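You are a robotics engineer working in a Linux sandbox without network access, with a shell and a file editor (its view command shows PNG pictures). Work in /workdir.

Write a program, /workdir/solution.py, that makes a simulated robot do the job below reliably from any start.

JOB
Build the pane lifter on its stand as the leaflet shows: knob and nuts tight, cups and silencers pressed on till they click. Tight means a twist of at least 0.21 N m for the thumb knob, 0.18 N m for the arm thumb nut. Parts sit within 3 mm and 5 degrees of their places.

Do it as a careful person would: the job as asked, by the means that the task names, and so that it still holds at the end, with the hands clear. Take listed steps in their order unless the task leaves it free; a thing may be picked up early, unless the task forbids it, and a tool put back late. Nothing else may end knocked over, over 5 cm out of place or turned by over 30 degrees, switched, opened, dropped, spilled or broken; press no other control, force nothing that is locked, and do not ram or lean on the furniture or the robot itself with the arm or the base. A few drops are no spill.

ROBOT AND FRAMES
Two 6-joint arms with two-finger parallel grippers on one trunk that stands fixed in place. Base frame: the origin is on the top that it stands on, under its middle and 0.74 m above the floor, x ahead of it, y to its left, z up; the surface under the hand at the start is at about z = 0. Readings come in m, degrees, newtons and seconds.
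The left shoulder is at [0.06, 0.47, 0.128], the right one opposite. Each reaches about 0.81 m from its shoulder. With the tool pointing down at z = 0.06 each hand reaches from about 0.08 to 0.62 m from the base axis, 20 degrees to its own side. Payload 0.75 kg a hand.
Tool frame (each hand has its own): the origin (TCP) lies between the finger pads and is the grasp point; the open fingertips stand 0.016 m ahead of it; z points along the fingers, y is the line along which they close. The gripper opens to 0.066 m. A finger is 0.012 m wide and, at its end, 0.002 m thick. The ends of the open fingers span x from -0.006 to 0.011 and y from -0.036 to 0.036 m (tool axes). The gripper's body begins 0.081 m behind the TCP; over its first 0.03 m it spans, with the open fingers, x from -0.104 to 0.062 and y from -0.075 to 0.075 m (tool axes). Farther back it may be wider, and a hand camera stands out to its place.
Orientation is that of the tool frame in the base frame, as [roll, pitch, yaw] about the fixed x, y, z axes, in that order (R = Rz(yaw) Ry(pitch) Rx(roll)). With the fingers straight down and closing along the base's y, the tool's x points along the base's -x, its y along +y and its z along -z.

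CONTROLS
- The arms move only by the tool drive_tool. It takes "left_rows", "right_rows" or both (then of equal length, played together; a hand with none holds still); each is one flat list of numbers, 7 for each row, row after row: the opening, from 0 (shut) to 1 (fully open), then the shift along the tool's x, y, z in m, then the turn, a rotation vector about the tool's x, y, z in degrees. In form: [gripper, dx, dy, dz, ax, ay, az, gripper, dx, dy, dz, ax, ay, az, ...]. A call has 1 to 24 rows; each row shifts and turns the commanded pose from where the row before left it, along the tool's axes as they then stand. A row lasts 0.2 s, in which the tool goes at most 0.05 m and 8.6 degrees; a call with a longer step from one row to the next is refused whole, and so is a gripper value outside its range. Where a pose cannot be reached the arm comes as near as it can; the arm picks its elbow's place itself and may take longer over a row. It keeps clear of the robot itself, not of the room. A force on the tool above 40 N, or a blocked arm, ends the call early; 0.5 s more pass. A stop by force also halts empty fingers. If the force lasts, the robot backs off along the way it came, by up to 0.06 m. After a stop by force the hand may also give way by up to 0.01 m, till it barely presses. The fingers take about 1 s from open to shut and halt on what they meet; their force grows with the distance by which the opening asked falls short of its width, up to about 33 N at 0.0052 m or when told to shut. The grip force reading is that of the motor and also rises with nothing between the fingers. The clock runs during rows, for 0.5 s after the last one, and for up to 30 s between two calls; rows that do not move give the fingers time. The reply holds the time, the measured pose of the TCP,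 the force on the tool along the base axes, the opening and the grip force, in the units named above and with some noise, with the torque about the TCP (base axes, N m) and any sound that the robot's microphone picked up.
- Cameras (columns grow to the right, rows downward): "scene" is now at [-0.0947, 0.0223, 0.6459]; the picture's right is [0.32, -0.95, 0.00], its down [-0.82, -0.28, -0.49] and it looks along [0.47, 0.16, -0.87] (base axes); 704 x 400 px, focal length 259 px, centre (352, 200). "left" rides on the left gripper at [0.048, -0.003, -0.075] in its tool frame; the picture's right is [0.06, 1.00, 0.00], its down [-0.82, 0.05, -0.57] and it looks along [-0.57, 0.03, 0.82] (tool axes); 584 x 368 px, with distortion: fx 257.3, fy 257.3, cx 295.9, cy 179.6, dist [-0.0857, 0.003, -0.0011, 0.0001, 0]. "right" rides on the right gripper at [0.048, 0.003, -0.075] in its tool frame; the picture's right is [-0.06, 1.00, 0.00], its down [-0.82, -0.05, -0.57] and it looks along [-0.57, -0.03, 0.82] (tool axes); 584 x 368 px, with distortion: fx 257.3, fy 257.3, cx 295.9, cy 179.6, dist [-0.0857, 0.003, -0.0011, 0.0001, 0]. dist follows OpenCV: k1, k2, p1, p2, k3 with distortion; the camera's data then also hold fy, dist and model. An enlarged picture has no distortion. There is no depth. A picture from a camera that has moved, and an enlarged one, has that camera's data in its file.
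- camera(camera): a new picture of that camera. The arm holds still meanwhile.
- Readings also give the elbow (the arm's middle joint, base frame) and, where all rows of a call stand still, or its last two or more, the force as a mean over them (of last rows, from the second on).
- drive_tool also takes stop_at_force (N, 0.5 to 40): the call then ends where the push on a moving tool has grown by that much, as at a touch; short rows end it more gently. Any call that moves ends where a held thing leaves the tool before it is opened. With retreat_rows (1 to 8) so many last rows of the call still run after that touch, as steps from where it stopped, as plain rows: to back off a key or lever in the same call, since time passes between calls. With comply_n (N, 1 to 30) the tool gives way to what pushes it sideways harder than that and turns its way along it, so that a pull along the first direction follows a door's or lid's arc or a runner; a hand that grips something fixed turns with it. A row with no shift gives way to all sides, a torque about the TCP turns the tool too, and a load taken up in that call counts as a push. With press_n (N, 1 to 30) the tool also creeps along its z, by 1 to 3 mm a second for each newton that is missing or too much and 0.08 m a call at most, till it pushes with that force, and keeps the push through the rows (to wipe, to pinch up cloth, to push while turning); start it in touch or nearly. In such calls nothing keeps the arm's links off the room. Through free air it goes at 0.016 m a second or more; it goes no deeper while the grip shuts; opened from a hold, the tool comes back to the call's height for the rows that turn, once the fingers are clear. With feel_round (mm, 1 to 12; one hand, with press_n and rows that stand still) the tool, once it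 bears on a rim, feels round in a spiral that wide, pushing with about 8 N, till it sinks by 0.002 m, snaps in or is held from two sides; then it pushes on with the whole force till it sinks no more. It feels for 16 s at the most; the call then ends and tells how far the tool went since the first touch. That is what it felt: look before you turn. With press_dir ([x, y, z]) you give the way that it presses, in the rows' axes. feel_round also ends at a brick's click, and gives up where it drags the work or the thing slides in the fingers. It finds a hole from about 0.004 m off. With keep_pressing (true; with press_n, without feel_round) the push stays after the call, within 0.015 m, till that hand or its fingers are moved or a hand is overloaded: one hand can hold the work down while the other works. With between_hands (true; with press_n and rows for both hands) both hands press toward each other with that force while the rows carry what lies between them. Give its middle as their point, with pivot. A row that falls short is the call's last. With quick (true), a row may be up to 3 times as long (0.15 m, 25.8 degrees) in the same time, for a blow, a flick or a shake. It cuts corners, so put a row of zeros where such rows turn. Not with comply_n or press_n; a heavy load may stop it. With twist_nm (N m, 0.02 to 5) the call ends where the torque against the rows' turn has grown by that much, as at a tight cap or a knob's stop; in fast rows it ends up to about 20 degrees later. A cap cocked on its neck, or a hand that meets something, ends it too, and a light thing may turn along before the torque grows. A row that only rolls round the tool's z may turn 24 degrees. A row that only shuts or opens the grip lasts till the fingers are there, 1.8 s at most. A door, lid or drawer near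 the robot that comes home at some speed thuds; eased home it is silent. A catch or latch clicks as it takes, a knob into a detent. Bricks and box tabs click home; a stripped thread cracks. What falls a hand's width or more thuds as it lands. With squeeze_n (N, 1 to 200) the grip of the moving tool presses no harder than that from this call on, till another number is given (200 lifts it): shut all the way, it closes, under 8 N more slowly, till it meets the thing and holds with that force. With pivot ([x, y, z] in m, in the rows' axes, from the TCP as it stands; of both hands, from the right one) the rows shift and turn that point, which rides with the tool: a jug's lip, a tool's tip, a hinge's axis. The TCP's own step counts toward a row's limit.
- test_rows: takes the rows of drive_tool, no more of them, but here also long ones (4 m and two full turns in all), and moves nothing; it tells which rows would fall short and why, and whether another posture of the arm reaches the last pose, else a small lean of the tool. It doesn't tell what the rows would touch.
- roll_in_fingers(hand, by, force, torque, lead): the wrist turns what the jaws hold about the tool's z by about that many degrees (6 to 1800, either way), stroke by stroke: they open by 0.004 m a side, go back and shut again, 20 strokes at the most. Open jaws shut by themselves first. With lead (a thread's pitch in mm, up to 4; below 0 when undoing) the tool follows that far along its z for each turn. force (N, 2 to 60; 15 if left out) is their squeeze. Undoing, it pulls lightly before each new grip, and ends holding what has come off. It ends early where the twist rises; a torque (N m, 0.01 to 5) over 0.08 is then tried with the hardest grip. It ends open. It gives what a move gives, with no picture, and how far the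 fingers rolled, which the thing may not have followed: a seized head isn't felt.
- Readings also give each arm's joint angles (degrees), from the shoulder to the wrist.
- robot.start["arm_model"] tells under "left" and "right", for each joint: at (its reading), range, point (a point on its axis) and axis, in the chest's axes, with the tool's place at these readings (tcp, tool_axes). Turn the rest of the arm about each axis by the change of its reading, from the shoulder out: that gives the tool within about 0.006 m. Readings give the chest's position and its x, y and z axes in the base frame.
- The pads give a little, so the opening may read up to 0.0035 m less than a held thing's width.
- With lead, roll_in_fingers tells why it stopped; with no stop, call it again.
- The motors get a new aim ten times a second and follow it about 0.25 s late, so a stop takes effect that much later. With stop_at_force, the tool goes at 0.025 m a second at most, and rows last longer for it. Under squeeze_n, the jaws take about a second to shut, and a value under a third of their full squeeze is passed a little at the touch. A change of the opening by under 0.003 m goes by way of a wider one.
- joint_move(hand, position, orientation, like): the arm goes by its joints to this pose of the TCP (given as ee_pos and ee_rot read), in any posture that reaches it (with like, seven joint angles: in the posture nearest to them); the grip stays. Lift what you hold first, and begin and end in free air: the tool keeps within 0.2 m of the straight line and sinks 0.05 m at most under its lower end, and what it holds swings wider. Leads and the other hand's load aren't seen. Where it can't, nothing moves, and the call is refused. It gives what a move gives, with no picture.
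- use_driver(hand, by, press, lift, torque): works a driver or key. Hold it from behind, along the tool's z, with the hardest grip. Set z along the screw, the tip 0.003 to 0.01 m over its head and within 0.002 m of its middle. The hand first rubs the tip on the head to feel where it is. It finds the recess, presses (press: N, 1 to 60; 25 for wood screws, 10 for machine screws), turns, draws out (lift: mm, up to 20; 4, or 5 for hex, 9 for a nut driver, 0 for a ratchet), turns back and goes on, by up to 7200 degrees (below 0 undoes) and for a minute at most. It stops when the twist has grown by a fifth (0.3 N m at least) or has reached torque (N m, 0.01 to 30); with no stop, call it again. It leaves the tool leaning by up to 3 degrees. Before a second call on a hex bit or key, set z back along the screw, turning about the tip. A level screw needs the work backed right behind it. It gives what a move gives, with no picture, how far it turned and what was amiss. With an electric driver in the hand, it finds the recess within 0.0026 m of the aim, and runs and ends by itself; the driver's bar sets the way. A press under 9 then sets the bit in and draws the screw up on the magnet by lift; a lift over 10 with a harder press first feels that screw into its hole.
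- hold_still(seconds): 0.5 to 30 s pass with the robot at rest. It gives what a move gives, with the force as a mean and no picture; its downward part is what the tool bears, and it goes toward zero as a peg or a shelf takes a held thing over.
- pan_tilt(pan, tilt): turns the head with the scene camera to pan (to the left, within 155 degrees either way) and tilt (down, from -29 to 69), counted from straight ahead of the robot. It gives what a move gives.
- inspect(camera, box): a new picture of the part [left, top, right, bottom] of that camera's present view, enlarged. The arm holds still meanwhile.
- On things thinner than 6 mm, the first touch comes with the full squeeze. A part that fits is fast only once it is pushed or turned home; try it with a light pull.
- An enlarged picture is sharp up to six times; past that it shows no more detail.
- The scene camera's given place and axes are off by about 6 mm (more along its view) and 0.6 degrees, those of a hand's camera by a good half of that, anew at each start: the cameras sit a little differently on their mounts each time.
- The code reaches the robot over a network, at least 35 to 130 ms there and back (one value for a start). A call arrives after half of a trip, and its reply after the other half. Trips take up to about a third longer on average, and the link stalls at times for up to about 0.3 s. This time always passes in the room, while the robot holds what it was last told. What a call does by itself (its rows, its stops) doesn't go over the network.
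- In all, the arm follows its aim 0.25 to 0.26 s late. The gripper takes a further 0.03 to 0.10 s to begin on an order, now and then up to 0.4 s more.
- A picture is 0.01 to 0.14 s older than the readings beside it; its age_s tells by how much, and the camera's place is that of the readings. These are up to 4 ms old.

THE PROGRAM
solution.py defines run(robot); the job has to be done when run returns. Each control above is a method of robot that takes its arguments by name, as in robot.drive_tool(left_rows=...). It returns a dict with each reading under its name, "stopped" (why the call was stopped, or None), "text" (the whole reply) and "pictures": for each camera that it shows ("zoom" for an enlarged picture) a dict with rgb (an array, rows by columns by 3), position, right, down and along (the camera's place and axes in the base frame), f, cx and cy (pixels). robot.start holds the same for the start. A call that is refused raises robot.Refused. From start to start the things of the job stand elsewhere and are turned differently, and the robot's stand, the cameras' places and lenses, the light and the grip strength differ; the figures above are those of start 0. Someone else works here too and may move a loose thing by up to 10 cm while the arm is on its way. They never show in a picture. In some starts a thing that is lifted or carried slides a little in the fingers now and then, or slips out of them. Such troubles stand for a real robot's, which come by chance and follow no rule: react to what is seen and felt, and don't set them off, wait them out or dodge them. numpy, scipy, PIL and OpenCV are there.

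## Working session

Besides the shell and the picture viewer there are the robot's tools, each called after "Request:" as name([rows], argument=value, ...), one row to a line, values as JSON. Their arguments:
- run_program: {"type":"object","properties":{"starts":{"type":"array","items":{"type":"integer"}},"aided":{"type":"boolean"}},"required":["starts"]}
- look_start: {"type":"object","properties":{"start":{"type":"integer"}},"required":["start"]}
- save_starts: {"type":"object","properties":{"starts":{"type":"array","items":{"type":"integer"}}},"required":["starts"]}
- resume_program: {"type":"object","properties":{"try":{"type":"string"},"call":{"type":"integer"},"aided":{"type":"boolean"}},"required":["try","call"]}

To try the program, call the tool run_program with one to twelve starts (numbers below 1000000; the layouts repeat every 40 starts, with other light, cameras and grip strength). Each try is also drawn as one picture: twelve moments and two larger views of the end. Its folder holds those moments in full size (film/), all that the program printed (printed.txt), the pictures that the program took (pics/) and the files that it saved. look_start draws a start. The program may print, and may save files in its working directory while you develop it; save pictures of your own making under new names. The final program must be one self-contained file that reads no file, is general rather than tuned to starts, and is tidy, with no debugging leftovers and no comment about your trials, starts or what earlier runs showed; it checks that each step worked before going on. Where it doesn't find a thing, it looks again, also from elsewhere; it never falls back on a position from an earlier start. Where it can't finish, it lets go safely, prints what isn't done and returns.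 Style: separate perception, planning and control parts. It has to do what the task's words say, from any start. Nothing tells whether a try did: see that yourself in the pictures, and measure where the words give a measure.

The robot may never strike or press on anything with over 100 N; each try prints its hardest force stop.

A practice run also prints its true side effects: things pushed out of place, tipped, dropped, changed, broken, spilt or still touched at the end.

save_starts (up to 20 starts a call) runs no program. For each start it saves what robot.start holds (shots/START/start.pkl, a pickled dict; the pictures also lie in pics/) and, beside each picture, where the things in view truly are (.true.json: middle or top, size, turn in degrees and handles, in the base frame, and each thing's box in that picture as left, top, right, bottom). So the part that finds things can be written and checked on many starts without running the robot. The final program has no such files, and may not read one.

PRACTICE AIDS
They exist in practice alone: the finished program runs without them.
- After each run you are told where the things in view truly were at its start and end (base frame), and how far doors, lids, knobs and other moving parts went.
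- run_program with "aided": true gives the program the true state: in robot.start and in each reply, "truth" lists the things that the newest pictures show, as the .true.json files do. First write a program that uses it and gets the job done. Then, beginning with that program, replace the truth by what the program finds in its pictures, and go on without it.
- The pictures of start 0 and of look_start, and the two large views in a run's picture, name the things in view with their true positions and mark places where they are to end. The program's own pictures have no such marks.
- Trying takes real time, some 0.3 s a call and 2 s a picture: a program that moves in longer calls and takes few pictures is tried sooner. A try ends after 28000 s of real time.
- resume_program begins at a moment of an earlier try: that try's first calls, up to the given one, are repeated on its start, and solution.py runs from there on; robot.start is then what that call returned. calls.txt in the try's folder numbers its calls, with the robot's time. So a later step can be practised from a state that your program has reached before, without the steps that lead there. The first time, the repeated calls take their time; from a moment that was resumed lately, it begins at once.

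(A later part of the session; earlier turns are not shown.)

```bash
cd /workdir; cat parts/g_job.py
```

```text
# ======================================================================================
# The job
# ======================================================================================

class Unfinished(Exception):
    """The job cannot be brought to its end."""


class Scout:
    """Moves the arms through free air and takes the pictures that the world model needs."""

    TABLE = np.array([(0, 0.45, 0), (0, -0.45, 0), (0.3, 0.68, 0), (0.3, -0.68, 0), (0.72, 0.6, 0), (0.72, -0.6, 0)])

    def __init__(self, robot, world, planner):
        self.world, self.planner, self.link = world, planner, Link(robot, world)
        self.hands = {arm: Hand(self.link, arm) for arm in world.arms.values()}
        self.parked = set()

    def travel(self, arm, goal):
        route = self.planner.route(arm, goal)
        if route is None:
            raise Setback(f"the {arm.side} arm has no clear route")
        self.parked.discard(arm)
        self.hands[arm].follow(route)

    def park(self, but=None):
        for arm in self.hands:
            if arm is not but and arm not in self.parked:
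                self.travel(arm, self.planner.parking(arm))
                self.parked.add(arm)

    def go(self, arm, goal):
        """Takes one arm to a pose, with the other out of its way."""
        self.park(but=arm)
        self.travel(arm, goal)

    def look(self, arm, around=False):
        """Takes a picture with the hand's camera and returns the known things in it; `around` also seeks new ones."""
        view = self.link.picture(arm.side)
        found = self.world.observe(view, arm)
        if around:
            self.world.discover(view, arm)
        return found

    def visit(self, arm, point, roll=0.0, distance=0.23):
        """Looks at a point from above, if the arm can get there."""
        goal = self.planner.viewpoint(arm, point, roll * DEGREE, distance)
        if goal is None:
            return {}
        try:
            self.hands[arm].opening = FULL_OPENING
            self.go(arm, goal)
        except Setback as setback:
            print(f"No view from there: {setback}")
            return {}
        return self.look(arm, around=True)

    def nearest_arm(self, point):
        return min(self.hands, key=lambda arm: np.linalg.norm(point - arm.linkage.shoulder))

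    def scan(self, pan=0, tilt=58):
        """Looks over the table with the scene camera, at the whole and then at enlarged tiles."""
        self.park()
        self.link.move("pan_tilt", pan=pan, tilt=tilt)
        whole = self.link.picture("scene")
        self.world.observe(whole)
        for kinds in ([LEAFLET], [STAND], [BEAM, EJECTOR, CROSS_ARM]):
            self.world.discover(whole, kinds=kinds)
        corners = whole.project(apply(inverse(whole.given_pose), self.TABLE))
        size, low, high = whole.size / 3, np.maximum(corners.min(0), 0), np.minimum(corners.max(0), whole.size)
        counts = np.ceil((high - low - size) / (size - 0.13 * whole.focal)).astype(int) + 1
        across, down = map(np.linspace, low + size / 2, high - size / 2, counts)

        def middles():
            yield from ((x, y) for y in down for x in across)
            for body in self.world.things(state="loose"):
                if not body.kind.is_round and (body.score < Finder.SURE or body.rest != "upright"):
                    yield whole.project(apply(inverse(whole.given_pose), body.middle()))

        for middle in middles():
            tile = self.enlarged("scene", whole, middle)
            self.world.observe(tile)
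            self.world.discover(tile)

    def enlarged(self, camera, whole, middle):
        """A picture of what a view shows around a pixel, three times as large."""
        size = whole.size / 3
        corner = np.clip(middle - size / 2, 0, whole.size - size)
        return self.link.picture(camera, np.r_[corner, corner + size])

    def read_label(self, body):
        """Sees by its lettering which way up a part lies, from as many sides as that takes."""
        arm = self.nearest_arm(body.middle())
        for roll in (0, 90, -90, 45, -45, 160):
            if body in self.world.bodies and body in self.visit(arm, body.middle(), roll, 0.17):
                whole = self.link.picture(arm.side)
                pose = inverse(arm.camera.pose()) @ body.pose()
                tile = self.enlarged(arm.side, whole, whole.project(apply(pose, body.kind.middle)))
                upright, inverted = tile.lettering(body.kind, inverse(tile.given_pose) @ whole.given_pose @ pose)
                if max(upright, inverted) > max(0.45, min(upright, inverted) + 0.15):
                    if inverted > upright:
                        self.world.turn_over(body)
                    body.detail = tile.focal / np.linalg.norm(pose[:3, 3])
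                    return
        print(f"The label of the {body.kind.name} could not be read")

    def calibrate(self, stand):
        """Learns each arm's errors from views of the stand and the table in several postures."""
        for arm in sorted(self.hands, key=lambda arm: arm.linkage.shoulder[1]):
            side = np.sign(arm.linkage.shoulder[1])
            for roll in (0, 90 * side, -90 * side):
                self.visit(arm, stand.middle(), roll)
            self.visit(arm, np.array([0.2, 0.24 * side, 0]), -150 * side)
            self.visit(arm, np.array([0.4, 0.36 * side, 0]))
        self.world.settle()

    def search(self, is_found):
        """Looks in ever more ways until the test holds."""
        stands = [stand.pose() for stand in self.world.things(STAND)]
        points = [apply(pose, (x, y, 0)) for pose in stands for x in (0.09, -0.09) for y in (0.09, -0.09)]
        points += [np.array([x, y, 0]) for y in (-0.5, -0.25, 0, 0.25, 0.5) for x in (0.15, 0.35, 0.55)]
        looks = [partial(self.scan, 0, 58), partial(self.scan, 30, 50), partial(self.scan, -30, 50)]
        looks += [partial(self.visit, self.nearest_arm(point), point, roll) for roll in (0, 160) for point in points]
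        for look in looks:
            if is_found():
                return True
            try:
                look()
            except Setback as setback:
                print(f"A look was given up: {setback}")
        return is_found()

    def seek(self, lost):
        """Looks for parts that have been lost: first where they last were, then over the whole table."""
        for point in [body.middle() * (1, 1, 0) for body in lost]:
            self.visit(self.nearest_arm(point), point, 0, 0.27)
        self.scan()
        self.search(self.world.is_complete)


class Job:
    """Fills the places in the leaflet's order, and tries each step anew after a setback."""

    ACTIONS = 30                     # the most picks, deliveries and repairs for one place
    OFFSETS = np.array([(0, 0), (0, 0), (9, 0), (-4.5, 8), (-4.5, -8), (-14, 0), (7, 12), (7, -12)]) * 0.1 * MM
    GRIPPED = ((0.8, 0.3, 0.8), (0.8, 1, 0.4))                          # how far things may move, in mm and degrees
    NUDGED = (np.array([0.3, 0.3, 0.1]), np.array([0.15, 0.15, 0.3]))
    SEATED = (np.array([1, 1, 1.2]), np.array([1, 1, 1.5]))

    def __init__(self, robot):
        self.world = World(robot.start)
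        self.stand, self.places = leaflet_order()
        self.planner = Planner(self.world, self.places)
        self.scout = Scout(robot, self.world, self.planner)
        self.hands, self.link = self.scout.hands, self.scout.link
        self.deliveries = 0          # how often the held part has been brought somewhere in vain
        self.cleared = set()         # the parts that have been checked for lying in the lifter's way

    def work(self):
        if not self.scout.search(lambda: self.world.things(STAND)):
            raise Unfinished("the stand was not found")
        self.stand.body = self.world.things(STAND)[0]
        self.scout.calibrate(self.stand.body)
        self.scout.search(self.world.is_complete)
        for place in self.places:
            self.fill(place)

    def finish(self):
        """Sets down whatever is held, takes the hands away and tells what is not done."""
        for arm in self.hands:
            for _ in range(6):
                if arm.held:
                    self.attempt(self.bring, arm, True)
        for _ in range(3):
            self.attempt(self.scout.park)
        missing = [place.name for place in self.places if not place.is_done]
        print("Not done: " + ", ".join(missing) if missing else "The pane lifter is built.")

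    def first_place(self, kind):
        return min((place for place in self.places if place.kind is kind), key=lambda place: place.is_done)

    def holder(self):
        return next((arm for arm in self.hands if arm.held), None)

    def clear_site(self):
        """Sets aside the parts that the growing lifter would cover, also those that have fallen there meanwhile."""
        for _ in range(12):
            fresh = [body for body in self.world.things(state="loose") if body not in self.cleared]
            body = next(filter(self.planner.is_in_the_way, fresh), None)
            self.cleared.update(fresh[:fresh.index(body) + 1] if body else fresh)
            if body is None:
                return
            self.set_aside(body)

    def set_aside(self, body):
        """Moves a loose part to a free spot. False if it could not be taken."""
        for _ in range(3):
            if self.holder() is None and body in self.world.bodies:
                self.attempt(self.fetch, self.first_place(body.kind), [body], True)
        was_taken = self.holder() is not None
        for _ in range(3):
            if self.holder():
                self.attempt(self.bring, self.holder(), True)
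        return was_taken

    def fill(self, place):
        for _ in range(self.ACTIONS):
            if self.holder() is None:
                self.clear_site()
            arm = self.holder()
            if arm is not None:
                self.attempt(self.bring, arm, arm.held.kind is not place.kind or self.deliveries >= 2)
            elif place.body:
                self.attempt(self.mend, place)
            elif self.scout.search(lambda: self.world.things(place.kind, "loose")):
                self.attempt(self.fetch, place, self.world.things(place.kind, "loose"))
            else:
                raise Unfinished(f"no part was found for the {place.name}")
            if place.is_done:
                return
        raise Unfinished(f"the {place.name} would not go on")

    # Setbacks --------------------------------------------------------------------------

    def attempt(self, action, *arguments):
        known = list(self.world.bodies)
        try:
            action(*arguments)
        except Setback as setback:
            print(f"Setback: {setback}")
            try:
                for arm in self.hands:
                    if arm not in self.scout.parked:
                        self.back_off(arm)
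                if len(self.world.bodies) < len(known):
                    self.scout.seek([body for body in known if body not in self.world.bodies])
            except Setback as further:
                print(f"Setback while backing off: {further}")

    def back_off(self, arm):
        """Notes what a hand has lost, opens it if it is empty and lifts it clear."""
        hand = self.hands[arm]
        hand.relax()
        if arm.held and not self.still_holds(arm):
            self.world.forget(arm.held)
        if arm.held is None and hand.opening == 0:
            hand.set_opening(arm.width + FINGER_GAP)
        if arm.tool()[2, 3] < 0.16:
            self.withdraw(arm, UP * max(0.11 - arm.tool()[2, 3], self.planner.HOVER))
        self.scout.look(arm, around=True)

    def mend(self, place):
        """Looks anew at a part that was left unfinished at its place; screws it on, accepts it or takes it off."""
        body, arm = place.body, self.planner.taker(place)[1]
        for spread, roll in ((1, 0), (2, 90), (4, -90)):
            self.world.move(body, place.base.body, place.local, "mounted", spread ** 2 * scatter(*self.SEATED))
            self.world.estimate.loosen(body, scatter(UP * place.thread / MM, 0))
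            if body in self.scout.visit(arm, body.middle(), roll, 0.17):
                break
        else:
            place.body = None
            self.world.forget(body)
            raise Setback(f"the {place.name} is not at its place")
        aside, height, _ = place.misfit(body)
        if place.twist and aside < 3 * MM and height < place.thread + 2 * MM:
            self.resume_screwing(arm, place)
        elif self.link.has_clicked if place.clicks else place.is_filled():
            place.is_done = True
        else:
            place.body = None
            self.world.move(body, None, body.pose(), "loose", scatter(1, 1))
            self.fetch(place, [body])

    # Small moves -----------------------------------------------------------------------

    def withdraw(self, arm, *offsets):
        """Takes a hand away in straight lines, by way of offsets from where it stands."""
        poses = [shifted(arm.tool(), offset) for offset in (0, *offsets)]
        legs = [self.planner.line(arm, start, end) for start, end in zip(poses, poses[1:])]
        if any(joints is None for leg in legs for joints in leg):
            raise Setback(f"the {arm.side} arm cannot rise")
        self.hands[arm].follow(legs)

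    def aim(self, arm, delivery, height):
        return self.planner.carrying(arm, delivery.goal(height))

    def lower(self, arm, delivery, start, end, gently):
        """Lowers the held part from one height to another or till it rests, in short steps down to `gently`."""
        hand, goal, lag = self.hands[arm], start, 0.0
        while goal > end and lag < 2.5 * MM and not self.link.has_clicked:
            goal = max(goal - (2 * MM if goal > gently or goal < end + 5 * MM else 4 * MM), end)
            lag = -hand.step(self.aim(arm, delivery, goal))[2]
            if lag > 2.5 * MM and goal > end and not self.link.has_clicked:
                lag = -hand.step(self.aim(arm, delivery, goal), push=3)[2]

    def let_go(self, arm, opening, push=0.0):
        self.hands[arm].relax(push)
        self.hands[arm].set_opening(opening)

    def still_holds(self, arm):
        return arm.width > arm.held.grip.width * 0.6

    def check_load(self, arm):
        """Measures how the held part lies in the fingers, where it may have slid. False if it cannot be made out."""
        body = arm.held
        if not self.still_holds(arm):
            raise Setback(f"the {body.kind.name} has slipped out of the fingers")
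        self.world.let_slide(body, 1)
        view = self.link.picture(arm.side)
        self.world.refind(view, arm)
        return body in self.world.observe(view, arm)

    # Taking a part ---------------------------------------------------------------------

    def fetch(self, place, bodies, aside=False):
        if place.kind.label and not aside:
            for body in bodies:
                self.scout.read_label(body)
            if not set(bodies) <= set(self.world.bodies):
                raise Setback(f"the {place.kind.name} is not as it was seen")
        grasp = self.planner.fetch(place, bodies, aside)
        if grasp is None:
            for body in bodies:
                self.scout.visit(self.scout.nearest_arm(body.middle()), body.middle(), 0, 0.18)
            if not aside:
                any(self.set_aside(other) for other in self.planner.neighbours(bodies))
            raise Setback(f"there is no way to take a {place.kind.name}")
        self.pick(grasp)

    def pick(self, grasp):
        arm, body, hand = grasp.arm, grasp.body, self.hands[grasp.arm]
        kind, grip = body.kind, body.grip

        def tool_at(height):
            return self.planner.near(arm, shifted(body.pose() @ grasp.local, grasp.way * height))

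        self.planner.failures.setdefault(body, []).append(tool_at(0)[:3, :3])
        hand.opening = grip.opening
        self.scout.go(arm, tool_at(self.planner.HOVER))
        self.sight(arm, body)
        way_out = self.planner.way_out(grasp)
        if way_out is None:
            raise Setback(f"the way to the {kind.name} is not clear")
        for height in (28 * MM, 15 * MM, 5 * MM):
            hand.step(tool_at(height))
        self.sight(arm, body)
        hand.reach(tool_at(0), 0.7 * MM)
        hand.relax()
        hand.set_opening(0)
        if abs(arm.width - grip.width) > 2.5 * MM + 0.06 * grip.width:
            self.world.unsettle(body)
            raise Setback(f"the fingers closed to {arm.width / MM:.0f} mm, which is no {kind.name}")
        held = in_fingers(grip, inverse(arm.tool()) @ body.pose())
        self.world.move(body, arm.fingers, held, "held", grip.scatter(*self.GRIPPED))
        self.deliveries = 0
        self.withdraw(arm, *way_out)
        del self.planner.failures[body]

    def sight(self, arm, body):
        """Makes sure by a close look that a loose part is where and what it was taken for."""
        found = self.scout.look(arm, around=True)
        if body in self.world.bodies and body not in found:
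            self.world.unsettle(body)
            found = self.scout.look(arm)
        is_sunk = apply(body.pose(), body.kind.shape.corners)[:, 2].min() < -2.5 * MM
        if is_sunk or body not in found or body not in self.world.bodies:
            if body in self.world.bodies:
                self.world.forget(body)
                self.scout.look(arm, around=True)
            raise Setback(f"the {body.kind.name} is not as it was seen")

    # Bringing it somewhere -------------------------------------------------------------

    def bring(self, arm, aside):
        self.deliveries += 1
        self.link.has_clicked = False
        delivery = self.planner.deliver(arm, self.first_place(arm.held.kind), arm.held.grip, arm.held.local, aside)[1]
        if delivery is None:
            raise Setback(f"there is nowhere to bring the {arm.held.kind.name}")
        if delivery.place:
            self.mount(arm, delivery)
        else:
            self.put_down(arm, delivery)

    def put_down(self, arm, delivery):
        body = arm.held
        self.planner.bad_spots.append(delivery.pose[:2, 3])
        self.scout.go(arm, self.aim(arm, delivery, self.planner.HOVER))
        self.check_load(arm)
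        self.scout.look(arm, around=True)
        if Space(self.world).around(body.kind.shape, delivery.pose) < 8 * MM:
            raise Setback("the chosen spot on the table is taken")
        self.hands[arm].step(self.aim(arm, delivery, 20 * MM))
        self.hands[arm].reach(self.aim(arm, delivery, 7 * MM), 1 * MM, tries=2)
        self.lower(arm, delivery, 7 * MM, -6 * MM, -6 * MM)
        self.let_go(arm, arm.width + 6 * MM if delivery.spills else body.grip.opening)
        self.planner.bad_spots.clear()
        if delivery.spills:
            self.world.forget(body)
            self.withdraw(arm, -arm.tool()[:3, 2] * self.planner.HOVER)
            self.scout.visit(arm, delivery.pose[:3, 3], 0, 0.2)
            return
        body.rest, body.detail = delivery.rest, 0.0
        pose = shifted(delivery.pose, (body.pose() - delivery.pose)[:3, 3] * (1, 1, 0))
        spread = table_scatter(body.kind.rests[body.rest], (3, 3, 0.3), (0.4, 0.4, 4))
        self.world.move(body, None, pose, "loose", spread)
        self.withdraw(arm, UP * self.planner.HOVER)
        self.sight(arm, body)

    def mount(self, arm, delivery):
        place, body = delivery.place, arm.held
        for other in self.world.things(state="mounted"):
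            self.world.estimate.loosen(other, scatter(*self.NUDGED))
        self.scout.go(arm, self.planner.peeking(arm, delivery, place.entries[0] + 30 * MM))
        if not self.check_load(arm):
            raise Setback(f"the {body.kind.name} cannot be made out in the fingers")
        try:
            self.insert(arm, delivery)
        except Setback:
            self.hands[arm].relax()
            if not self.still_holds(arm):
                self.seat(place, body)
            raise
        self.seat(place, body)
        if place.twist and -arm.tool()[2, 2] > math.cos(6 * DEGREE):
            self.screw(arm, place)
        else:
            self.let_go(arm, place.kind.grip().opening, push=4 * place.clicks)
            if place.twist:
                raise Setback(f"the {place.name} has to be gripped anew to be turned")
        self.confirm(arm, place)

    def seat(self, place, body):
        place.body, body.rest = body, "upright"
        self.world.move(body, place.base.body, place.local, "mounted", scatter(*self.SEATED))

    def confirm(self, arm, place):
        """Lifts the open hand off a part and sees whether that sits in its place."""
        self.withdraw(arm, UP * self.planner.HOVER)
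        is_seen = place.body in self.scout.look(arm)
        place.is_done = self.link.has_clicked if place.clicks else is_seen and place.is_filled()
        if not place.is_done:
            raise Setback(f"the {place.name} does not seem to sit right")

    # Putting it on ---------------------------------------------------------------------

    def insert(self, arm, delivery):
        """Brings the held part down to its seat or its thread, and presses it home if it is one that clicks."""
        place = delivery.place
        for height in (28 * MM, 14 * MM):
            self.hands[arm].step(self.aim(arm, delivery, place.entries[0] + height))
        ends = [entry + 3 * MM for entry in place.entries[1:]] + [place.thread - 2 * MM]
        for entry, end in zip(place.entries, ends):
            depth = 4 * MM if place.clicks else 8 * MM if place.kind is SLEEVE else entry
            enough = max(end + 4 * MM, entry - depth)
            self.enter(arm, delivery, entry, end, enough)
        if not self.link.has_clicked:
            self.check_load(arm)
            aside, height, angle = place.misfit(arm.held)
            if aside > 4 * MM or height > enough + 1 * MM or angle > 10 * DEGREE:
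                raise Setback(f"the {place.name} has not gone on straight")
        if place.clicks:
            self.press(arm, delivery)

    def enter(self, arm, delivery, entry, end, enough):
        """Lowers the held part past a height at which it may catch, and tries a little to the side where it does."""
        hand, place = self.hands[arm], delivery.place
        is_free = entry == place.entries[0]
        for delivery.offset in self.OFFSETS:
            hand.reach(self.aim(arm, delivery, entry + 4 * MM), 0.8 * MM, tries=3 if is_free else 1)
            self.world.let_slide(arm.held, 0.33)
            self.scout.look(arm)
            hand.reach(self.aim(arm, delivery, entry + 2.5 * MM), 0.4 * MM, tries=4 if is_free else 1)
            self.lower(arm, delivery, entry + 2.5 * MM, end, entry - 4 * MM)
            if place.misfit(arm.held)[1] > enough and not self.link.has_clicked:
                self.feel(arm, delivery, entry, end)
            if place.misfit(arm.held)[1] < enough or self.link.has_clicked:
                return
            hand.relax()
        raise Setback(f"the {place.name} keeps catching")

    def feel(self, arm, delivery, entry, end):
        """Rubs a part that has caught in growing circles, and follows it down where it drops in."""
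        place = delivery.place
        caught = place.misfit(arm.held)[1]
        if caught > entry + 3 * MM:
            raise Setback(f"something is in the way of the {place.name}")
        for radius in (1.8 * MM, 3 * MM):
            self.hands[arm].rub(radius)
            height = place.misfit(arm.held)[1]
            if height < caught - 1.3 * MM:
                delivery.offset = (arm.held.pose() - place.seat())[:2, 3]
                self.lower(arm, delivery, height, end, entry - 4 * MM)
                return

    def press(self, arm, delivery):
        """Presses ever harder, with some rubbing in between, till the part clicks."""
        for pushes in ((6, 12, 18), (12, 24)):
            for push in pushes:
                if not self.link.has_clicked:
                    self.hands[arm].step(self.aim(arm, delivery, -1 * MM), push=push)
            if not self.link.has_clicked:
                self.hands[arm].rub(1.5 * MM)
        if not self.link.has_clicked:
            raise Setback(f"the {delivery.place.name} does not click")

    def screw(self, arm, place):
        """Turns the gripped part on stroke by stroke until it is tight, and lets go of it."""
        hand, stroke = self.hands[arm], self.planner.STROKE
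        for _ in range(14):
            is_tight = not hand.roll(stroke, twist=0.1) and self.tighten(hand, place)
            self.let_go(arm, place.kind.grip().opening)
            if is_tight:
                return
            hand.roll(-stroke)
            self.regrip(arm, place)
        raise Setback(f"the {place.name} does not get tight")

    def regrip(self, arm, place):
        hand, goal = self.hands[arm], self.planner.screwing(arm, place, heading(arm.tool()) + math.pi)
        error = goal[:3, 3] - arm.tool()[:3, 3]
        if np.hypot(*error[:2]) > 1.5 * MM or abs(error[2]) > 2.5 * MM:
            hand.reach(goal, 1 * MM, 1.8 * MM)
            hand.relax()
        hand.set_opening(0)
        if abs(arm.width - place.kind.grip().width) > 4 * MM:
            raise Setback(f"the fingers have missed the {place.name}")

    def tighten(self, hand, place):
        """Turns on in small steps. True once the twist is well over what is asked, or the fingers slip above it."""
        twists, width = [0.0], hand.arm.width
        while len(twists) < 26 and hand.aim[5] < self.planner.STROKE + 8 * DEGREE and hand.arm.width > width - 2.5 * MM:
            hand.roll(hand.aim[5] + 3 * DEGREE)
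            twists.append(hand.twist() - place.twist)
            if np.mean(twists[-2:]) > 0.11 or sum(twist > 0.05 for twist in twists) > 8:
                return True
        return False

    def resume_screwing(self, arm, place):
        hand, out = self.hands[arm], place.seat()[:3, 3] - arm.linkage.shoulder
        tool_at = partial(self.planner.screwing, arm, place, math.atan2(out[1], out[0]))
        hand.opening = place.kind.grip().opening
        self.scout.go(arm, tool_at(self.planner.HOVER))
        self.scout.look(arm)
        for height in (28 * MM, 15 * MM, 5 * MM):
            hand.step(tool_at(height))
        self.regrip(arm, place)
        hand.step(arm.tool(), push=4)
        self.seat(place, place.body)
        self.screw(arm, place)
        self.confirm(arm, place)


def run(robot):
    job = Job(robot)
    try:
        job.work()
    except (Unfinished, Setback) as reason:
        print(f"Stopping: {reason}")
    job.finish()
```

```bash
cd /workdir/dev; ./lg 047_start212 1026 1128 150 | head -120
```

```text
c1026 MOUNT far right cup right [418.3 -66.9 101.2]
c1028  look r cup*0.95 arm^0.66 sle^0.92 nut^0.70 bea^0.56 sta0.84 held [ 4.   0.2 -4.7] -15.1 rx-0.1 w34.2
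c1031  reach 0.5/0.5
c1032  look r cup*0.95 arm^0.72 bea^0.69 nut^0.76 sle^0.95 sta0.90 held [ 3.8  0.2 -4.4] -14.9 rx-0.0 w34.3
c1033  reach 0.2/-0.1
c1037  lower 12.5 -> -2.0: 0.7/0.2 0.6/1.4 0.6/3.4 0.7/3.3 aside 0.6 h 9.8 ang 0.3 v [-0.4  0.5] F [3.3, 2.5, 12.8]
c1038  rub 1.8 d [ 0.2 -0.2  0.1] F [4.3, 3.4, 12.2]
c1039  rub 3.0 d [ 0.6 -1.4  1.1] F [-6.4, -6.4, 7.4]
c1041  reach 0.5/-0.8
c1042  look r cup*0.80 arm^0.73 bea^0.71 nut^0.78 sle^0.90 sta0.89 held [ 3.3  0.3 -5.2] -14.9 rx-0.1 w33.5
c1046  reach 1.4/-0.2 0.5/-0.4 1.0/1.8 0.2/0.6
c1050  lower 12.5 -> -2.0: 0.6/-0.6 0.4/1.1 0.2/2.9 0.1/2.9 aside 0.1 h 9.4 ang 0.3 v [ 0.1 -0.1] F [4.5, 3.6, 12.5]
c1051  rub 1.8 d [ 0.9 -0.5  0.8] F [8.4, 6.8, 14.9]
c1052  rub 3.0 d [0.5 0.3 0.3] F [-5.6, -5.0, 7.0]
c1056  reach 1.0/-0.8 0.8/1.2 0.5/0.8
c1057  look r cup*0.67 arm^0.69 bea^0.68 nut^0.82 sle^0.90 sta0.86 held [ 3.   0.3 -5.5] -15.1 rx-0.2 w33.2
c1059  reach 1.5/0.9 0.3/-1.1
c1063  lower 12.5 -> -2.0: 0.4/-1.1 0.6/1.0 0.2/2.7 0.2/2.8 aside 1.0 h 9.3 ang 0.4 v [-0.1  1. ] F [-7.6, -5.8, 6.1]
c1064  rub 1.8 d [0.3 0.2 0.1] F [-11.5, -10.8, 4.7]
c1065  rub 3.0 d [0.1 0.  0.1] F [0.9, 0.8, 11.0]
c1067  reach 0.1/-0.6
c1068  look r cup*0.72 arm^0.71 bea^0.67 nut^0.79 sle^0.88 sta0.89 held [ 3.   0.3 -5.7] -15.2 rx-0.3 w33.2
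c1069  reach 0.3/-1.1
c1073  lower 12.5 -> -2.0: 0.8/0.4 0.8/0.8 0.6/2.8 0.6/2.6 aside 0.4 h 9.1 ang 0.3 v [0.4 0.2] F [8.8, 7.7, 16.0]
c1074  rub 1.8 d [1.1 0.2 0.2] F [-7.9, -8.5, 5.6]
c1075  rub 3.0 d [ 1.1 -0.2 -0. ] F [-4.6, -5.0, 7.3]
c1079  reach 0.9/-0.2 1.0/-0.2 0.6/0.2
c1080  look r cup*0.75 arm^0.73 bea^0.69 nut^0.81 sle^0.88 sta0.91 held [ 3.   0.4 -6.1] -15.5 rx-0.3 w33.2
c1083  reach 1.1/0.5 0.9/0.0 0.4/-0.1
c1087  lower 12.5 -> -2.0: 0.7/-0.4 0.9/1.4 1.1/3.4 1.0/3.1 aside 1.3 h 9.6 ang 0.4 v [-1.2 -0.3] F [7.1, 6.0, 14.3]
c1088  rub 1.8 d [ 1.2 -0.2  0.4] F [3.7, 3.1, 12.3]
c1089  rub 3.0 d [ 1.1 -0.3 -0. ] F [-9.7, -9.6, 5.3]
c1091  reach 0.4/-0.2
c1092  look r cup*0.72 arm^0.74 bea^0.70 nut^0.81 sle^0.94 sta0.89 held [ 3.1  0.4 -6.4] -15.7 rx-0.5 w33.2
c1094  reach 0.9/1.3 0.3/-0.3
c1098  lower 12.5 -> -2.0: 0.4/-0.4 0.4/1.5 0.5/3.5 0.6/3.6 aside 1.7 h 10.1 ang 0.5 v [ 1.3 -0.9] F [-0.3, -0.1, 9.6]
c1099  rub 1.8 d [0.5 0.1 0.4] F [4.2, 3.4, 13.3]
c1100  rub 3.0 d [ 0.7 -0.2  0.1] F [-1.8, -1.9, 9.8]
c1103  reach 1.0/-0.4 0.2/-0.3
c1104  look r cup*0.80 arm^0.64 bea^0.61 sta0.86 nut^0.82 sle^0.79 held [ 3.2  0.5 -6.8] -15.9 rx-0.6 w33.0
c1105  reach 0.3/-0.4
c1109  lower 12.5 -> -2.0: 0.5/1.4 0.4/2.3 0.6/4.3 0.4/4.3 aside 2.0 h 10.8 ang 0.6 v [0.9 1.8] F [4.3, 2.9, 11.2]
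c1110  rub 1.8 d [ 0.9 -1.1  0.4] F [-7.0, -6.3, 6.6]
c1111  rub 3.0 d [ 0.4 -0.1  0.5] F [-11.5, -10.4, 5.3]
c1115  reach 1.0/-0.6 0.6/2.4 0.8/0.1
c1116  look r cup*0.87 arm^0.77 bea^0.73 nut^0.81 sle^0.88 sta0.89 held [ 3.3  0.5 -7.2] -16.1 rx-0.9 w33.0
c1120  reach 0.9/-1.3 0.9/-0.4 0.6/-0.6 0.7/0.4
c1123  lower 12.5 -> -2.0: 0.5/0.9 0.4/2.8 0.3/2.7 aside 1.5 h 11.2 ang 0.4 v [-1.4  0.2] F [4.1, 2.0, 10.8]
c1124  rub 1.8 d [ 1.2 -0.   0.4] F [-5.8, -5.7, 7.5]
c1125  rub 3.0 d [ 0.6 -0.4  0.5] F [-9.5, -9.1, 3.7]
c1127 ## Setback: the far right cup keeps catching
```

```bash
cd /workdir/dev; cat ovs.py; cat sheet.py; ls ../runs/047_start212; ls ../runs/047_start212/ov | awk '$1>="1020" && $1<="1140"' | head -30
```

```text
import cv2, glob, numpy as np, sys, os
run, a, b = sys.argv[1], int(sys.argv[2]), int(sys.argv[3]); ts = []
for f in sorted(glob.glob(f'/workdir/runs/{run}/ov/*.jpg')):
    m = int(os.path.basename(f)[:4])
    if a <= m <= b:
        t = cv2.resize(cv2.imread(f), (584, 368)); cv2.putText(t, f'c{m}', (3, 18), 0, 0.6, (0, 255, 255), 2); ts.append(t)
n = 3; ts = ts[:12]; ts += [0 * ts[0]] * (-len(ts) % n)
cv2.imwrite('/tmp/a.png', np.vstack([np.hstack(ts[i:i + n]) for i in range(0, len(ts), n)]))
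import cv2, glob, numpy as np, sys, os
run, a, b = sys.argv[1], int(sys.argv[2]), int(sys.argv[3]); word = sys.argv[4] if len(sys.argv) > 4 else ''
d = f'/workdir/runs/{run}'
ns = [int(l.split()[0]) for l in open(d + '/calls.txt') if l.split()[-1] in ('camera', 'inspect')]
fs = sorted(glob.glob(d + '/pics/*.png'), key=lambda f: int(os.path.basename(f).split('_')[0]))[3:]
ts = []
sel = [(m, f) for m, f in zip(ns, fs) if a <= m <= b and word in os.path.basename(f)]
n = 9 if len(sel) > 30 else 4; w = 1800 // n
for m, f in sel:
    t = cv2.resize(cv2.imread(f), (w, w * 63 // 100), interpolation=cv2.INTER_AREA); cv2.putText(t, f'c{m}', (3, 14), 0, 0.5, (0, 255, 255), 2); ts.append(t)
ts += [0 * ts[0]] * (-len(ts) % n)
cv2.imwrite('/tmp/a.png', np.vstack([np.hstack(ts[i:i + n]) for i in range(0, len(ts), n)]))
calls.pkl
calls.txt
film
film.png
log.txt
ov
pics
printed.txt
solution.py
st
1021.jpg
1028.jpg
1032.jpg
1042.jpg
1057.jpg
1068.jpg
1080.jpg
1092.jpg
1104.jpg
1116.jpg
1130.jpg
1132.jpg
1136.jpg
```

```bash
cd /workdir; cat parts/d_world.py
```

```text
# ======================================================================================
# Perception: where everything is
# ======================================================================================

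class Node:
    """A frame whose pose on its parent is roughly known. The unknowns are shifts and turns along the parent's axes."""

    size = 6

    def __init__(self, parent, local):
        self.parent, self.local = parent, local

    def pose(self):
        return self.local if self.parent is None else self.parent.pose() @ self.local

    def twists(self):
        """How the frame moves, in the base frame, with each of its unknowns."""
        return adjoint(self.pose()) @ adjoint(frame(axes=self.local[:3, :3].T))

    def spread(self, covariance):
        """The covariance of the unknowns for one that is given in the frame's own axes."""
        axes = adjoint(frame(axes=self.local[:3, :3]))
        return axes @ covariance @ axes.T

    def correct(self, step):
        self.local = frame(self.local[:3, 3] + step[:3], turn(step[3:]) @ self.local[:3, :3])


class Joints(Node):
    """An arm's joints: each truly stands off its reading by an offset, and gives way under the arm's weight."""

    size = 12

    def __init__(self, parent, linkage, readings):
        super().__init__(parent, None)
        self.linkage, self.errors = linkage, np.zeros(12)
        self.set(readings)

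    def set(self, readings):
        self.readings, self.load = readings, self.linkage.weight(readings)
        self.correct(0)

    def spread(self, covariance):
        return covariance

    def hidden(self, load):
        return self.errors[:6] + self.errors[6:] * load

    def correct(self, step):
        self.errors += step
        self.local, self.points, self.axes = self.linkage.chain(self.readings + self.hidden(self.load))

    def twists(self):
        twists = adjoint(self.parent.pose()) @ np.r_[np.cross(self.points, self.axes).T, self.axes.T]
        return np.c_[twists, twists * self.load]


class Body(Node):
    """A thing. Its state is loose, held, mounted, fixed or robot."""

    def __init__(self, kind, parent, local, state, rest="upright"):
        super().__init__(parent, local)
        self.kind, self.state, self.rest = kind, state, rest
        self.score = self.detail = 0.0      # how well it was recognised, and in how many pixels to the metre

    def middle(self):
        return apply(self.pose(), self.kind.middle)

    @property
    def grip(self):
        return self.kind.grip(self.rest)


class Estimate:
    """An extended Kalman filter over the unknowns of all nodes."""

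    MODEL_ERROR = scatter(0.15, 0.15)

    def __init__(self):
        self.priors, self.spans, self.covariance = {}, {}, np.zeros((0, 0))

    def add(self, node, covariance):
        count = len(self.covariance)
        self.priors[node], self.spans[node] = covariance, slice(count, count + node.size)
        self.covariance = np.pad(self.covariance, (0, node.size))
        self.loosen(node, covariance)
        return node

    def remove(self, node):
        span, start = self.spans.pop(node), 0
        del self.priors[node]
        self.covariance = np.delete(np.delete(self.covariance, span, 0), span, 1)
        for other in self.spans:
            self.spans[other], start = slice(start, start + other.size), start + other.size

    def loosen(self, node, covariance, keep=1.0):
        span = self.spans[node]
        self.covariance[span] *= keep
        self.covariance[:, span] *= keep
        self.covariance[span, span] += node.spread(covariance)

    def restart(self):
        """Keeps the present values, but with the first uncertainty."""
        for node, covariance in self.priors.items():
            self.loosen(node, covariance, keep=0.0)

    def expect(self, body, camera):
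        """The body's pose as the camera should see it, its covariance, and its slopes by the unknowns."""
        slopes = np.zeros((6, len(self.covariance)))
        for node, sign in ((body, 1), (camera, -1)):
            while node is not None:
                slopes[:, self.spans[node]] += sign * node.twists()
                node = node.parent
        slopes = adjoint(inverse(body.pose())) @ slopes
        return inverse(camera.pose()) @ body.pose(), slopes @ self.covariance @ slopes.T + self.MODEL_ERROR, slopes

    def update(self, body, camera, match):
        expected, covariance, slopes = self.expect(body, camera)
        prior = np.linalg.inv(covariance)
        after = np.linalg.inv(prior + match.information)
        gain = self.covariance @ slopes.T @ prior
        step = gain @ after @ (match.pull + match.information @ difference(expected, match.pose))
        goal = expected @ nudge(slopes @ step)
        for _ in range(2):
            for node, span in self.spans.items():
                node.correct(step[span])
            step = gain @ difference(inverse(camera.pose()) @ body.pose(), goal)
        self.covariance -= gain @ (covariance - after) @ gain.T
        self.covariance = (self.covariance + self.covariance.T) / 2


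class Arm:
    """What is known of one arm. Joint angles are always those that the robot reads."""

    SWAY = scatter(0.35, 0.12)      # what the model of the joints leaves unexplained in any one posture

    def __init__(self, side, start, estimate):
        self.side, self.estimate = side, estimate
        self.linkage = Linkage(start["arm_model"][side], np.array(start["chest position"]))
        tool = self.read_pose(start)
        self.mount = inverse(tool) @ camera_pose(start["pictures"][side])
        self.width = start[side + "_gripper_width"]
        self.held = None
        self.pictured = self.linkage.inverse(tool)
        errors = np.diag(np.radians([1.2, 1.2, 1, 3.3, 2.2, 2.8, 0, 0.1, 0.1, 0.15, 0.3, 0]) ** 2)
        self.base = estimate.add(Node(None, np.eye(4)), scatter(4, 0.3, self.linkage.shoulder))
        self.joints = estimate.add(Joints(self.base, self.linkage, self.pictured), errors)
        self.sway = estimate.add(Node(self.joints, np.eye(4)), self.SWAY)
        self.camera = estimate.add(Node(self.sway, self.mount), scatter(np.array([3, 3, 5]), 0.4))
        self.fingers = estimate.add(Node(self.sway, np.eye(4)), scatter(0.8, 0.2))

    def read_pose(self, reply):
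        axes = Rotation.from_euler("xyz", reply[self.side + "_ee_rot"], degrees=True).as_matrix()
        return frame(reply[self.side + "_ee_pos"], axes)

    def take(self, reply):
        joints = self.linkage.from_readings(reply[self.side + "_joint angles"])
        self.joints.set(self.linkage.refined(joints, self.read_pose(reply)))
        self.width = reply[self.side + "_gripper_width"]

    def aim(self, given_pose):
        """Makes ready for a picture of the hand's camera."""
        joints = self.linkage.inverse(given_pose @ inverse(self.mount))
        if joints is not None and np.abs(joints - self.joints.readings).max() < 90 * DEGREE:
            self.joints.set(joints)
        keep = 0.95 * math.exp(-np.linalg.norm(self.joints.readings - self.pictured) / 0.6)
        self.estimate.loosen(self.sway, (1 - keep ** 2) * self.SWAY, keep)
        self.sway.local = nudge(keep * difference(np.eye(4), self.sway.local))
        self.pictured = self.joints.readings

    @property
    def readings(self):
        return self.joints.readings

    def finger_shape(self):
        return finger_shape(round(self.width, 4))

    def tool(self, joints=None):
        """Where the fingers truly are, now or at other joint angles."""
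        if joints is None:
            return self.fingers.pose()
        true = joints + self.joints.hidden(self.linkage.weight(joints))
        return self.base.local @ self.linkage.forward(true) @ self.sway.local @ self.fingers.local

    def joints_for(self, tool):
        """The joint angles that put the fingers at a pose, or None."""
        true = self.linkage.inverse(inverse(self.base.local) @ tool @ inverse(self.sway.local @ self.fingers.local))
        return None if true is None else true - self.joints.hidden(self.linkage.weight(true))


class World:
    """The arms, the cameras and the things, as all pictures so far show them."""

    GOOD, VERY_GOOD = 0.5, 0.65      # the least share of a thing's edges that a picture has to show; more at first
    ON_TABLE = ((60, 60, 0.1), (0.1, 0.1, 15))

    def __init__(self, start):
        self.estimate = Estimate()
        self.arms = {side: Arm(side, start, self.estimate) for side in ("left", "right")}
        self.head = self.estimate.add(Node(None, np.eye(4)), scatter(0.5, 0.05))
        self.scene = self.estimate.add(Node(self.head, np.eye(4)), scatter(np.array([6, 6, 10]), 0.7))
        self.bodies, self.history = [], []
        self.origin = self.add(Body(POLE, None, np.eye(4), "robot"), np.zeros((6, 6)))
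        for arm in self.arms.values():
            self.add(Body(ARM_BASE, None, flat(*arm.linkage.shoulder[:2]), "robot"), np.zeros((6, 6)))
        self.anchor()

    def anchor(self):
        """Takes in that, however a hand is turned, its fingers lie within some millimetres of where they are read."""
        information = np.diag([1, 1, 1, 0, 0, 0]) / (7 * MM) ** 2
        for arm in self.arms.values():
            readings, side = arm.readings, np.sign(arm.linkage.shoulder[1])
            for x, y in ((0.2, 0.2), (0.45, 0.35), (0.3, 0.0)):
                pose = frame((x, y * side, 0.05), downward(0))
                arm.joints.set(arm.linkage.inverse(pose))
                self.estimate.update(arm.fingers, self.origin, Match(pose, information))
            arm.joints.set(readings)

    def add(self, body, covariance):
        self.bodies.append(body)
        return self.estimate.add(body, covariance)

    def forget(self, body):
        for child in [other for other in self.bodies if other.parent is body]:
            self.forget(child)
        for arm in self.arms.values():
            arm.held = None if arm.held is body else arm.held
        self.bodies.remove(body)
        self.estimate.remove(body)

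    def move(self, body, parent, local, state, covariance):
        """Puts a body on another parent; what was known of its place no longer counts."""
        body.parent, body.local, body.state = parent, local, state
        self.estimate.loosen(body, covariance, keep=0.0)
        for arm in self.arms.values():
            arm.held = body if parent is arm.fingers else None if arm.held is body else arm.held

    def unsettle(self, body):
        """Allows that a loose thing has been pushed a little, or lies askew."""
        self.estimate.loosen(body, scatter(4, 7, body.kind.middle))
        body.detail = 0.0

    def turn_over(self, body):
        """Takes in that what was held to be the top of a loose part is its bottom."""
        kind = body.kind
        poses = [body.local @ turned(np.eye(4), turn(math.pi * axis), kind.middle) for axis in np.eye(3)[:2]]
        body.rest, body.local = max(((rest, pose) for rest in kind.rests for pose in poses),
                                    key=lambda way: kind.rests[way[0]][2, :3] @ way[1][2, :3])

    def let_slide(self, body, spread):
        """Allows that a held part has slid and swung a little between the fingers."""
        swing = 1 if body.kind.is_round else 3
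        self.estimate.loosen(body, spread ** 2 * body.grip.scatter((1.5, 0.1, 1.5), (0.3, swing, 0.1)))

    def refind(self, view, arm):
        """Seeks a held part afar if it does not fit well where it was. A round part's tilt hardly shows, so its old
        pose is kept unless the new one fits much better."""
        body, camera = arm.held, self.aim(view.given_pose, arm)
        matcher = Matcher(view, body.kind.shape, self.screens(arm, [body]))
        near = matcher.fit(*self.estimate.expect(body, camera)[:2])
        quality = near.quality if near else 0
        if quality > 0.85:
            return
        to_camera, point = inverse(camera.pose()) @ arm.tool(), apply(body.local, body.grip.point)
        covariance = body.grip.scatter((4, 0.3, 3), (0.8, 4, 0.4))
        slides = [0] if body.kind.is_round else [0, -16 * MM, 16 * MM]
        poses = [to_camera @ turned(shifted(body.local, body.local[:3, 0] * slide), about_y(swing * DEGREE), point)
                 for slide in slides for swing in range(-36, 37, 9)]
        for kept in (5, 2, 1):
            fits = filter(None, (matcher.fit(pose, covariance) for pose in poses))
            matches = sorted(fits, key=lambda match: -match.quality)
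            poses, best = [match.pose for match in matches[:kept]], next(iter(matches), None)
        lead = 0.08 + 0.35 * (1 - quality) if body.kind.is_round else 0.04
        if best and best.quality > max(quality + lead, self.VERY_GOOD):
            self.move(body, arm.fingers, inverse(to_camera) @ best.pose, "held", covariance / 4)

    def things(self, kind=None, state=None):
        return [body for body in self.bodies if kind in (None, body.kind) and state in (None, body.state)]

    def is_complete(self):
        return all(len(self.things(kind)) >= kind.count for kind in KINDS)

    def within_reach(self, point):
        spans = [np.linalg.norm(point[:2] - arm.linkage.shoulder[:2]) for arm in self.arms.values()]
        return min(spans) < 0.74 and point[0] > -0.2

    def aim(self, given_pose, arm):
        """The camera node for a picture of an arm's camera, or of the scene camera."""
        if arm is not None:
            arm.aim(given_pose)
            return arm.camera
        self.head.local = given_pose
        self.estimate.loosen(self.head, self.estimate.priors[self.head], keep=0.0)
        return self.scene

    def screens(self, arm, without=()):
        """What may hide anything from the camera of an arm, or from the scene camera, as (shape, pose, margin)."""
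        to_camera = inverse((arm.camera if arm else self.scene).pose())
        screens = [(arm.finger_shape(), to_camera @ arm.tool(), 0.8 * MM)] if arm else []
        return screens + [(body.kind.shape, to_camera @ body.pose(), 1.0 * MM if body.state == "held" else -0.4 * MM)
                          for body in self.bodies if body not in without]

    def observe(self, view, arm=None):
        """Corrects the estimate by a picture. Returns the match of each body that it shows."""
        camera = self.aim(view.given_pose, arm)
        found = {}
        if arm and arm.held is None and arm.width > 25 * MM:
            match = self.match_fingers(view, arm)
            if match and match.quality > 0.6:
                self.estimate.update(arm.fingers, camera, match)
                found[arm.fingers] = match
        if arm and self.history is not None:
            self.lock_on(view, arm)
        for body in self.in_sight(view, arm, camera):
            matcher = Matcher(view, body.kind.shape, self.screens(arm, [body]))
            expected, covariance, _ = self.estimate.expect(body, camera)
            match = matcher.fit(expected, covariance)
            if self.is_shown(matcher, body, match):
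                found[body] = match if arm else match.bearing()
                self.estimate.update(body, camera, found[body])
            elif body.state == "loose" and self.is_gone(matcher, body.kind, match, expected, covariance):
                self.forget(body)
        if self.history is not None:
            self.history.append((view.given_pose, arm, arm and arm.readings, found))
        return found

    def match_fingers(self, view, arm):
        """Fits the fingers' outline, which their cut-outs resemble: from several distances while that is unsure."""
        matcher = Matcher(view, arm.finger_shape())
        expected, covariance, _ = self.estimate.expect(arm.fingers, arm.camera)
        count = int(math.sqrt(np.trace(covariance[:3, :3])) / (1.5 * MM))
        fits = (matcher.fit(shifted(expected, UP * step * 4 * MM), covariance) for step in range(-count, count + 1))
        return max(filter(None, fits), key=lambda match: match.quality + matcher.contrast(match.pose), default=None)

    def lock_on(self, view, arm):
        """Lays all things on a picture at once, for as long as the hand's camera is known only roughly."""
        bodies = self.in_sight(view, arm, arm.camera)
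        if len(bodies) < 2:
            return
        group = Group([(body.kind.shape, inverse(bodies[0].pose()) @ body.pose()) for body in bodies])
        matcher = Matcher(view, group, self.screens(arm, bodies))
        match = matcher.fit(*self.estimate.expect(bodies[0], arm.camera)[:2])
        if match and match.quality > 0.3:
            self.estimate.update(bodies[0], arm.camera, Match(match.pose, np.linalg.inv(scatter(3, 1))))

    def in_sight(self, view, arm, camera):
        """The bodies that are worth a fit, those that fill most of the picture first."""
        to_camera, sizes = inverse(camera.pose()), {}
        for body in self.bodies:
            points = apply(to_camera @ body.pose(), body.kind.core)
            size = body.kind.radius * view.focal / np.linalg.norm(points.mean(0)) * view.contains(points).mean()
            if body.state == "held":
                size = 1000 * (arm is not None and body is arm.held)
            if body.state != "robot" and body.kind is not LEAFLET and size > 7:
                sizes[body] = size
        return sorted(sizes, key=lambda body: -sizes[body])

    def is_shown(self, matcher, body, match):
        """Whether a match holds. The fewer edges it has found, the more of the body's colour has to show,
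        unless that is metal on its side, which mirrors the table."""
        if match is None or match.quality < (self.GOOD if self.history is None else self.VERY_GOOD):
            return False
        if body.state == "held" or body.kind.shade == METAL and body.rest in ("lying", "edge"):
            return True
        share = matcher.share(matcher.view.colours[body.kind.colour], match.pose, body.kind.core)
        return share is None or share > min(4 * (0.75 - match.quality), 0.4)

    def is_gone(self, matcher, kind, match, expected, covariance):
        """Whether the picture plainly shows bare table where a thing should be."""
        large = kind.radius * matcher.view.focal > 11 * np.linalg.norm(expected[:3, 3])
        known = np.trace(covariance[:2, :2]) < (kind.radius / 2) ** 2
        bare = (matcher.share(matcher.view.table, expected, kind.core) or 0) > 0.8
        return large and known and bare and match is not None and match.quality < 0.3

    def discover(self, view, arm=None, kinds=KINDS):
        """Adds the things that an observed picture newly shows, and names anew the small ones that it shows better."""
        camera = arm.camera if arm else self.scene

        def detail(point):
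            return view.focal / np.linalg.norm(point - camera.pose()[:3, 3])

        def is_closer(body):
            return (body.kind.is_round or body.rest != "upright") and detail(body.middle()) > 1.25 * body.detail

        def prevails(body, sighting):
            is_outdated = is_closer(body) and (sighting.kind is body.kind or sighting.score > Finder.SURE)
            return body.detail > 1.15 * detail(sighting.middle()) or body.score > sighting.score and not is_outdated

        doubtful = [body for body in self.things(state="loose") if body.score < Finder.SURE or is_closer(body)]
        complete = [kind for kind in KINDS if 0 < kind.count <= len(set(self.things(kind)) - set(doubtful))]
        finder = Finder(view, camera.pose(), self.screens(arm, doubtful), complete)
        kinds = [kind for kind in kinds if kind.count or not self.things(kind)]
        for sighting in finder.find_leaflet() if kinds == [LEAFLET] else finder.find(kinds, self.within_reach):
            kind, body = sighting.kind, None
            rivals = [other for other in doubtful if other in self.bodies and sighting.covers(other)]
            is_unlikely = sighting.score < Finder.SURE and 0 < kind.count <= len(set(self.things(kind)) - set(rivals))
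            if any(is_unlikely or prevails(other, sighting) for other in rivals):
                continue
            for other in rivals:
                if sighting.shows(other):
                    body = other
                else:
                    self.forget(other)
            if body is None:
                body = Body(kind, None, sighting.pose, "loose" if kind.count else "fixed", sighting.rest)
                self.add(body, table_scatter(kind.rests[body.rest], *self.ON_TABLE))
                match = sighting.match if arm else sighting.match.bearing()
                self.estimate.update(body, camera, match)
                if self.history is not None:
                    self.history[-1][3][body] = match
            body.score, body.detail = sighting.score, detail(sighting.middle())

    def settle(self):
        """Goes through the first pictures again, now that the arms' large errors are known."""
        for _ in range(2):
            self.estimate.restart()
            self.anchor()
            for given_pose, arm, readings, found in self.history:
                if arm:
                    arm.joints.set(readings)
                camera = self.aim(given_pose, arm)
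                for body, match in found.items():
                    if body in self.estimate.spans:
                        self.estimate.update(body, camera, match)
        self.history = None
```

```bash
cd /workdir/dev; python3 ovs.py 047_start212 1028 1136
```

```text
(no output)
```

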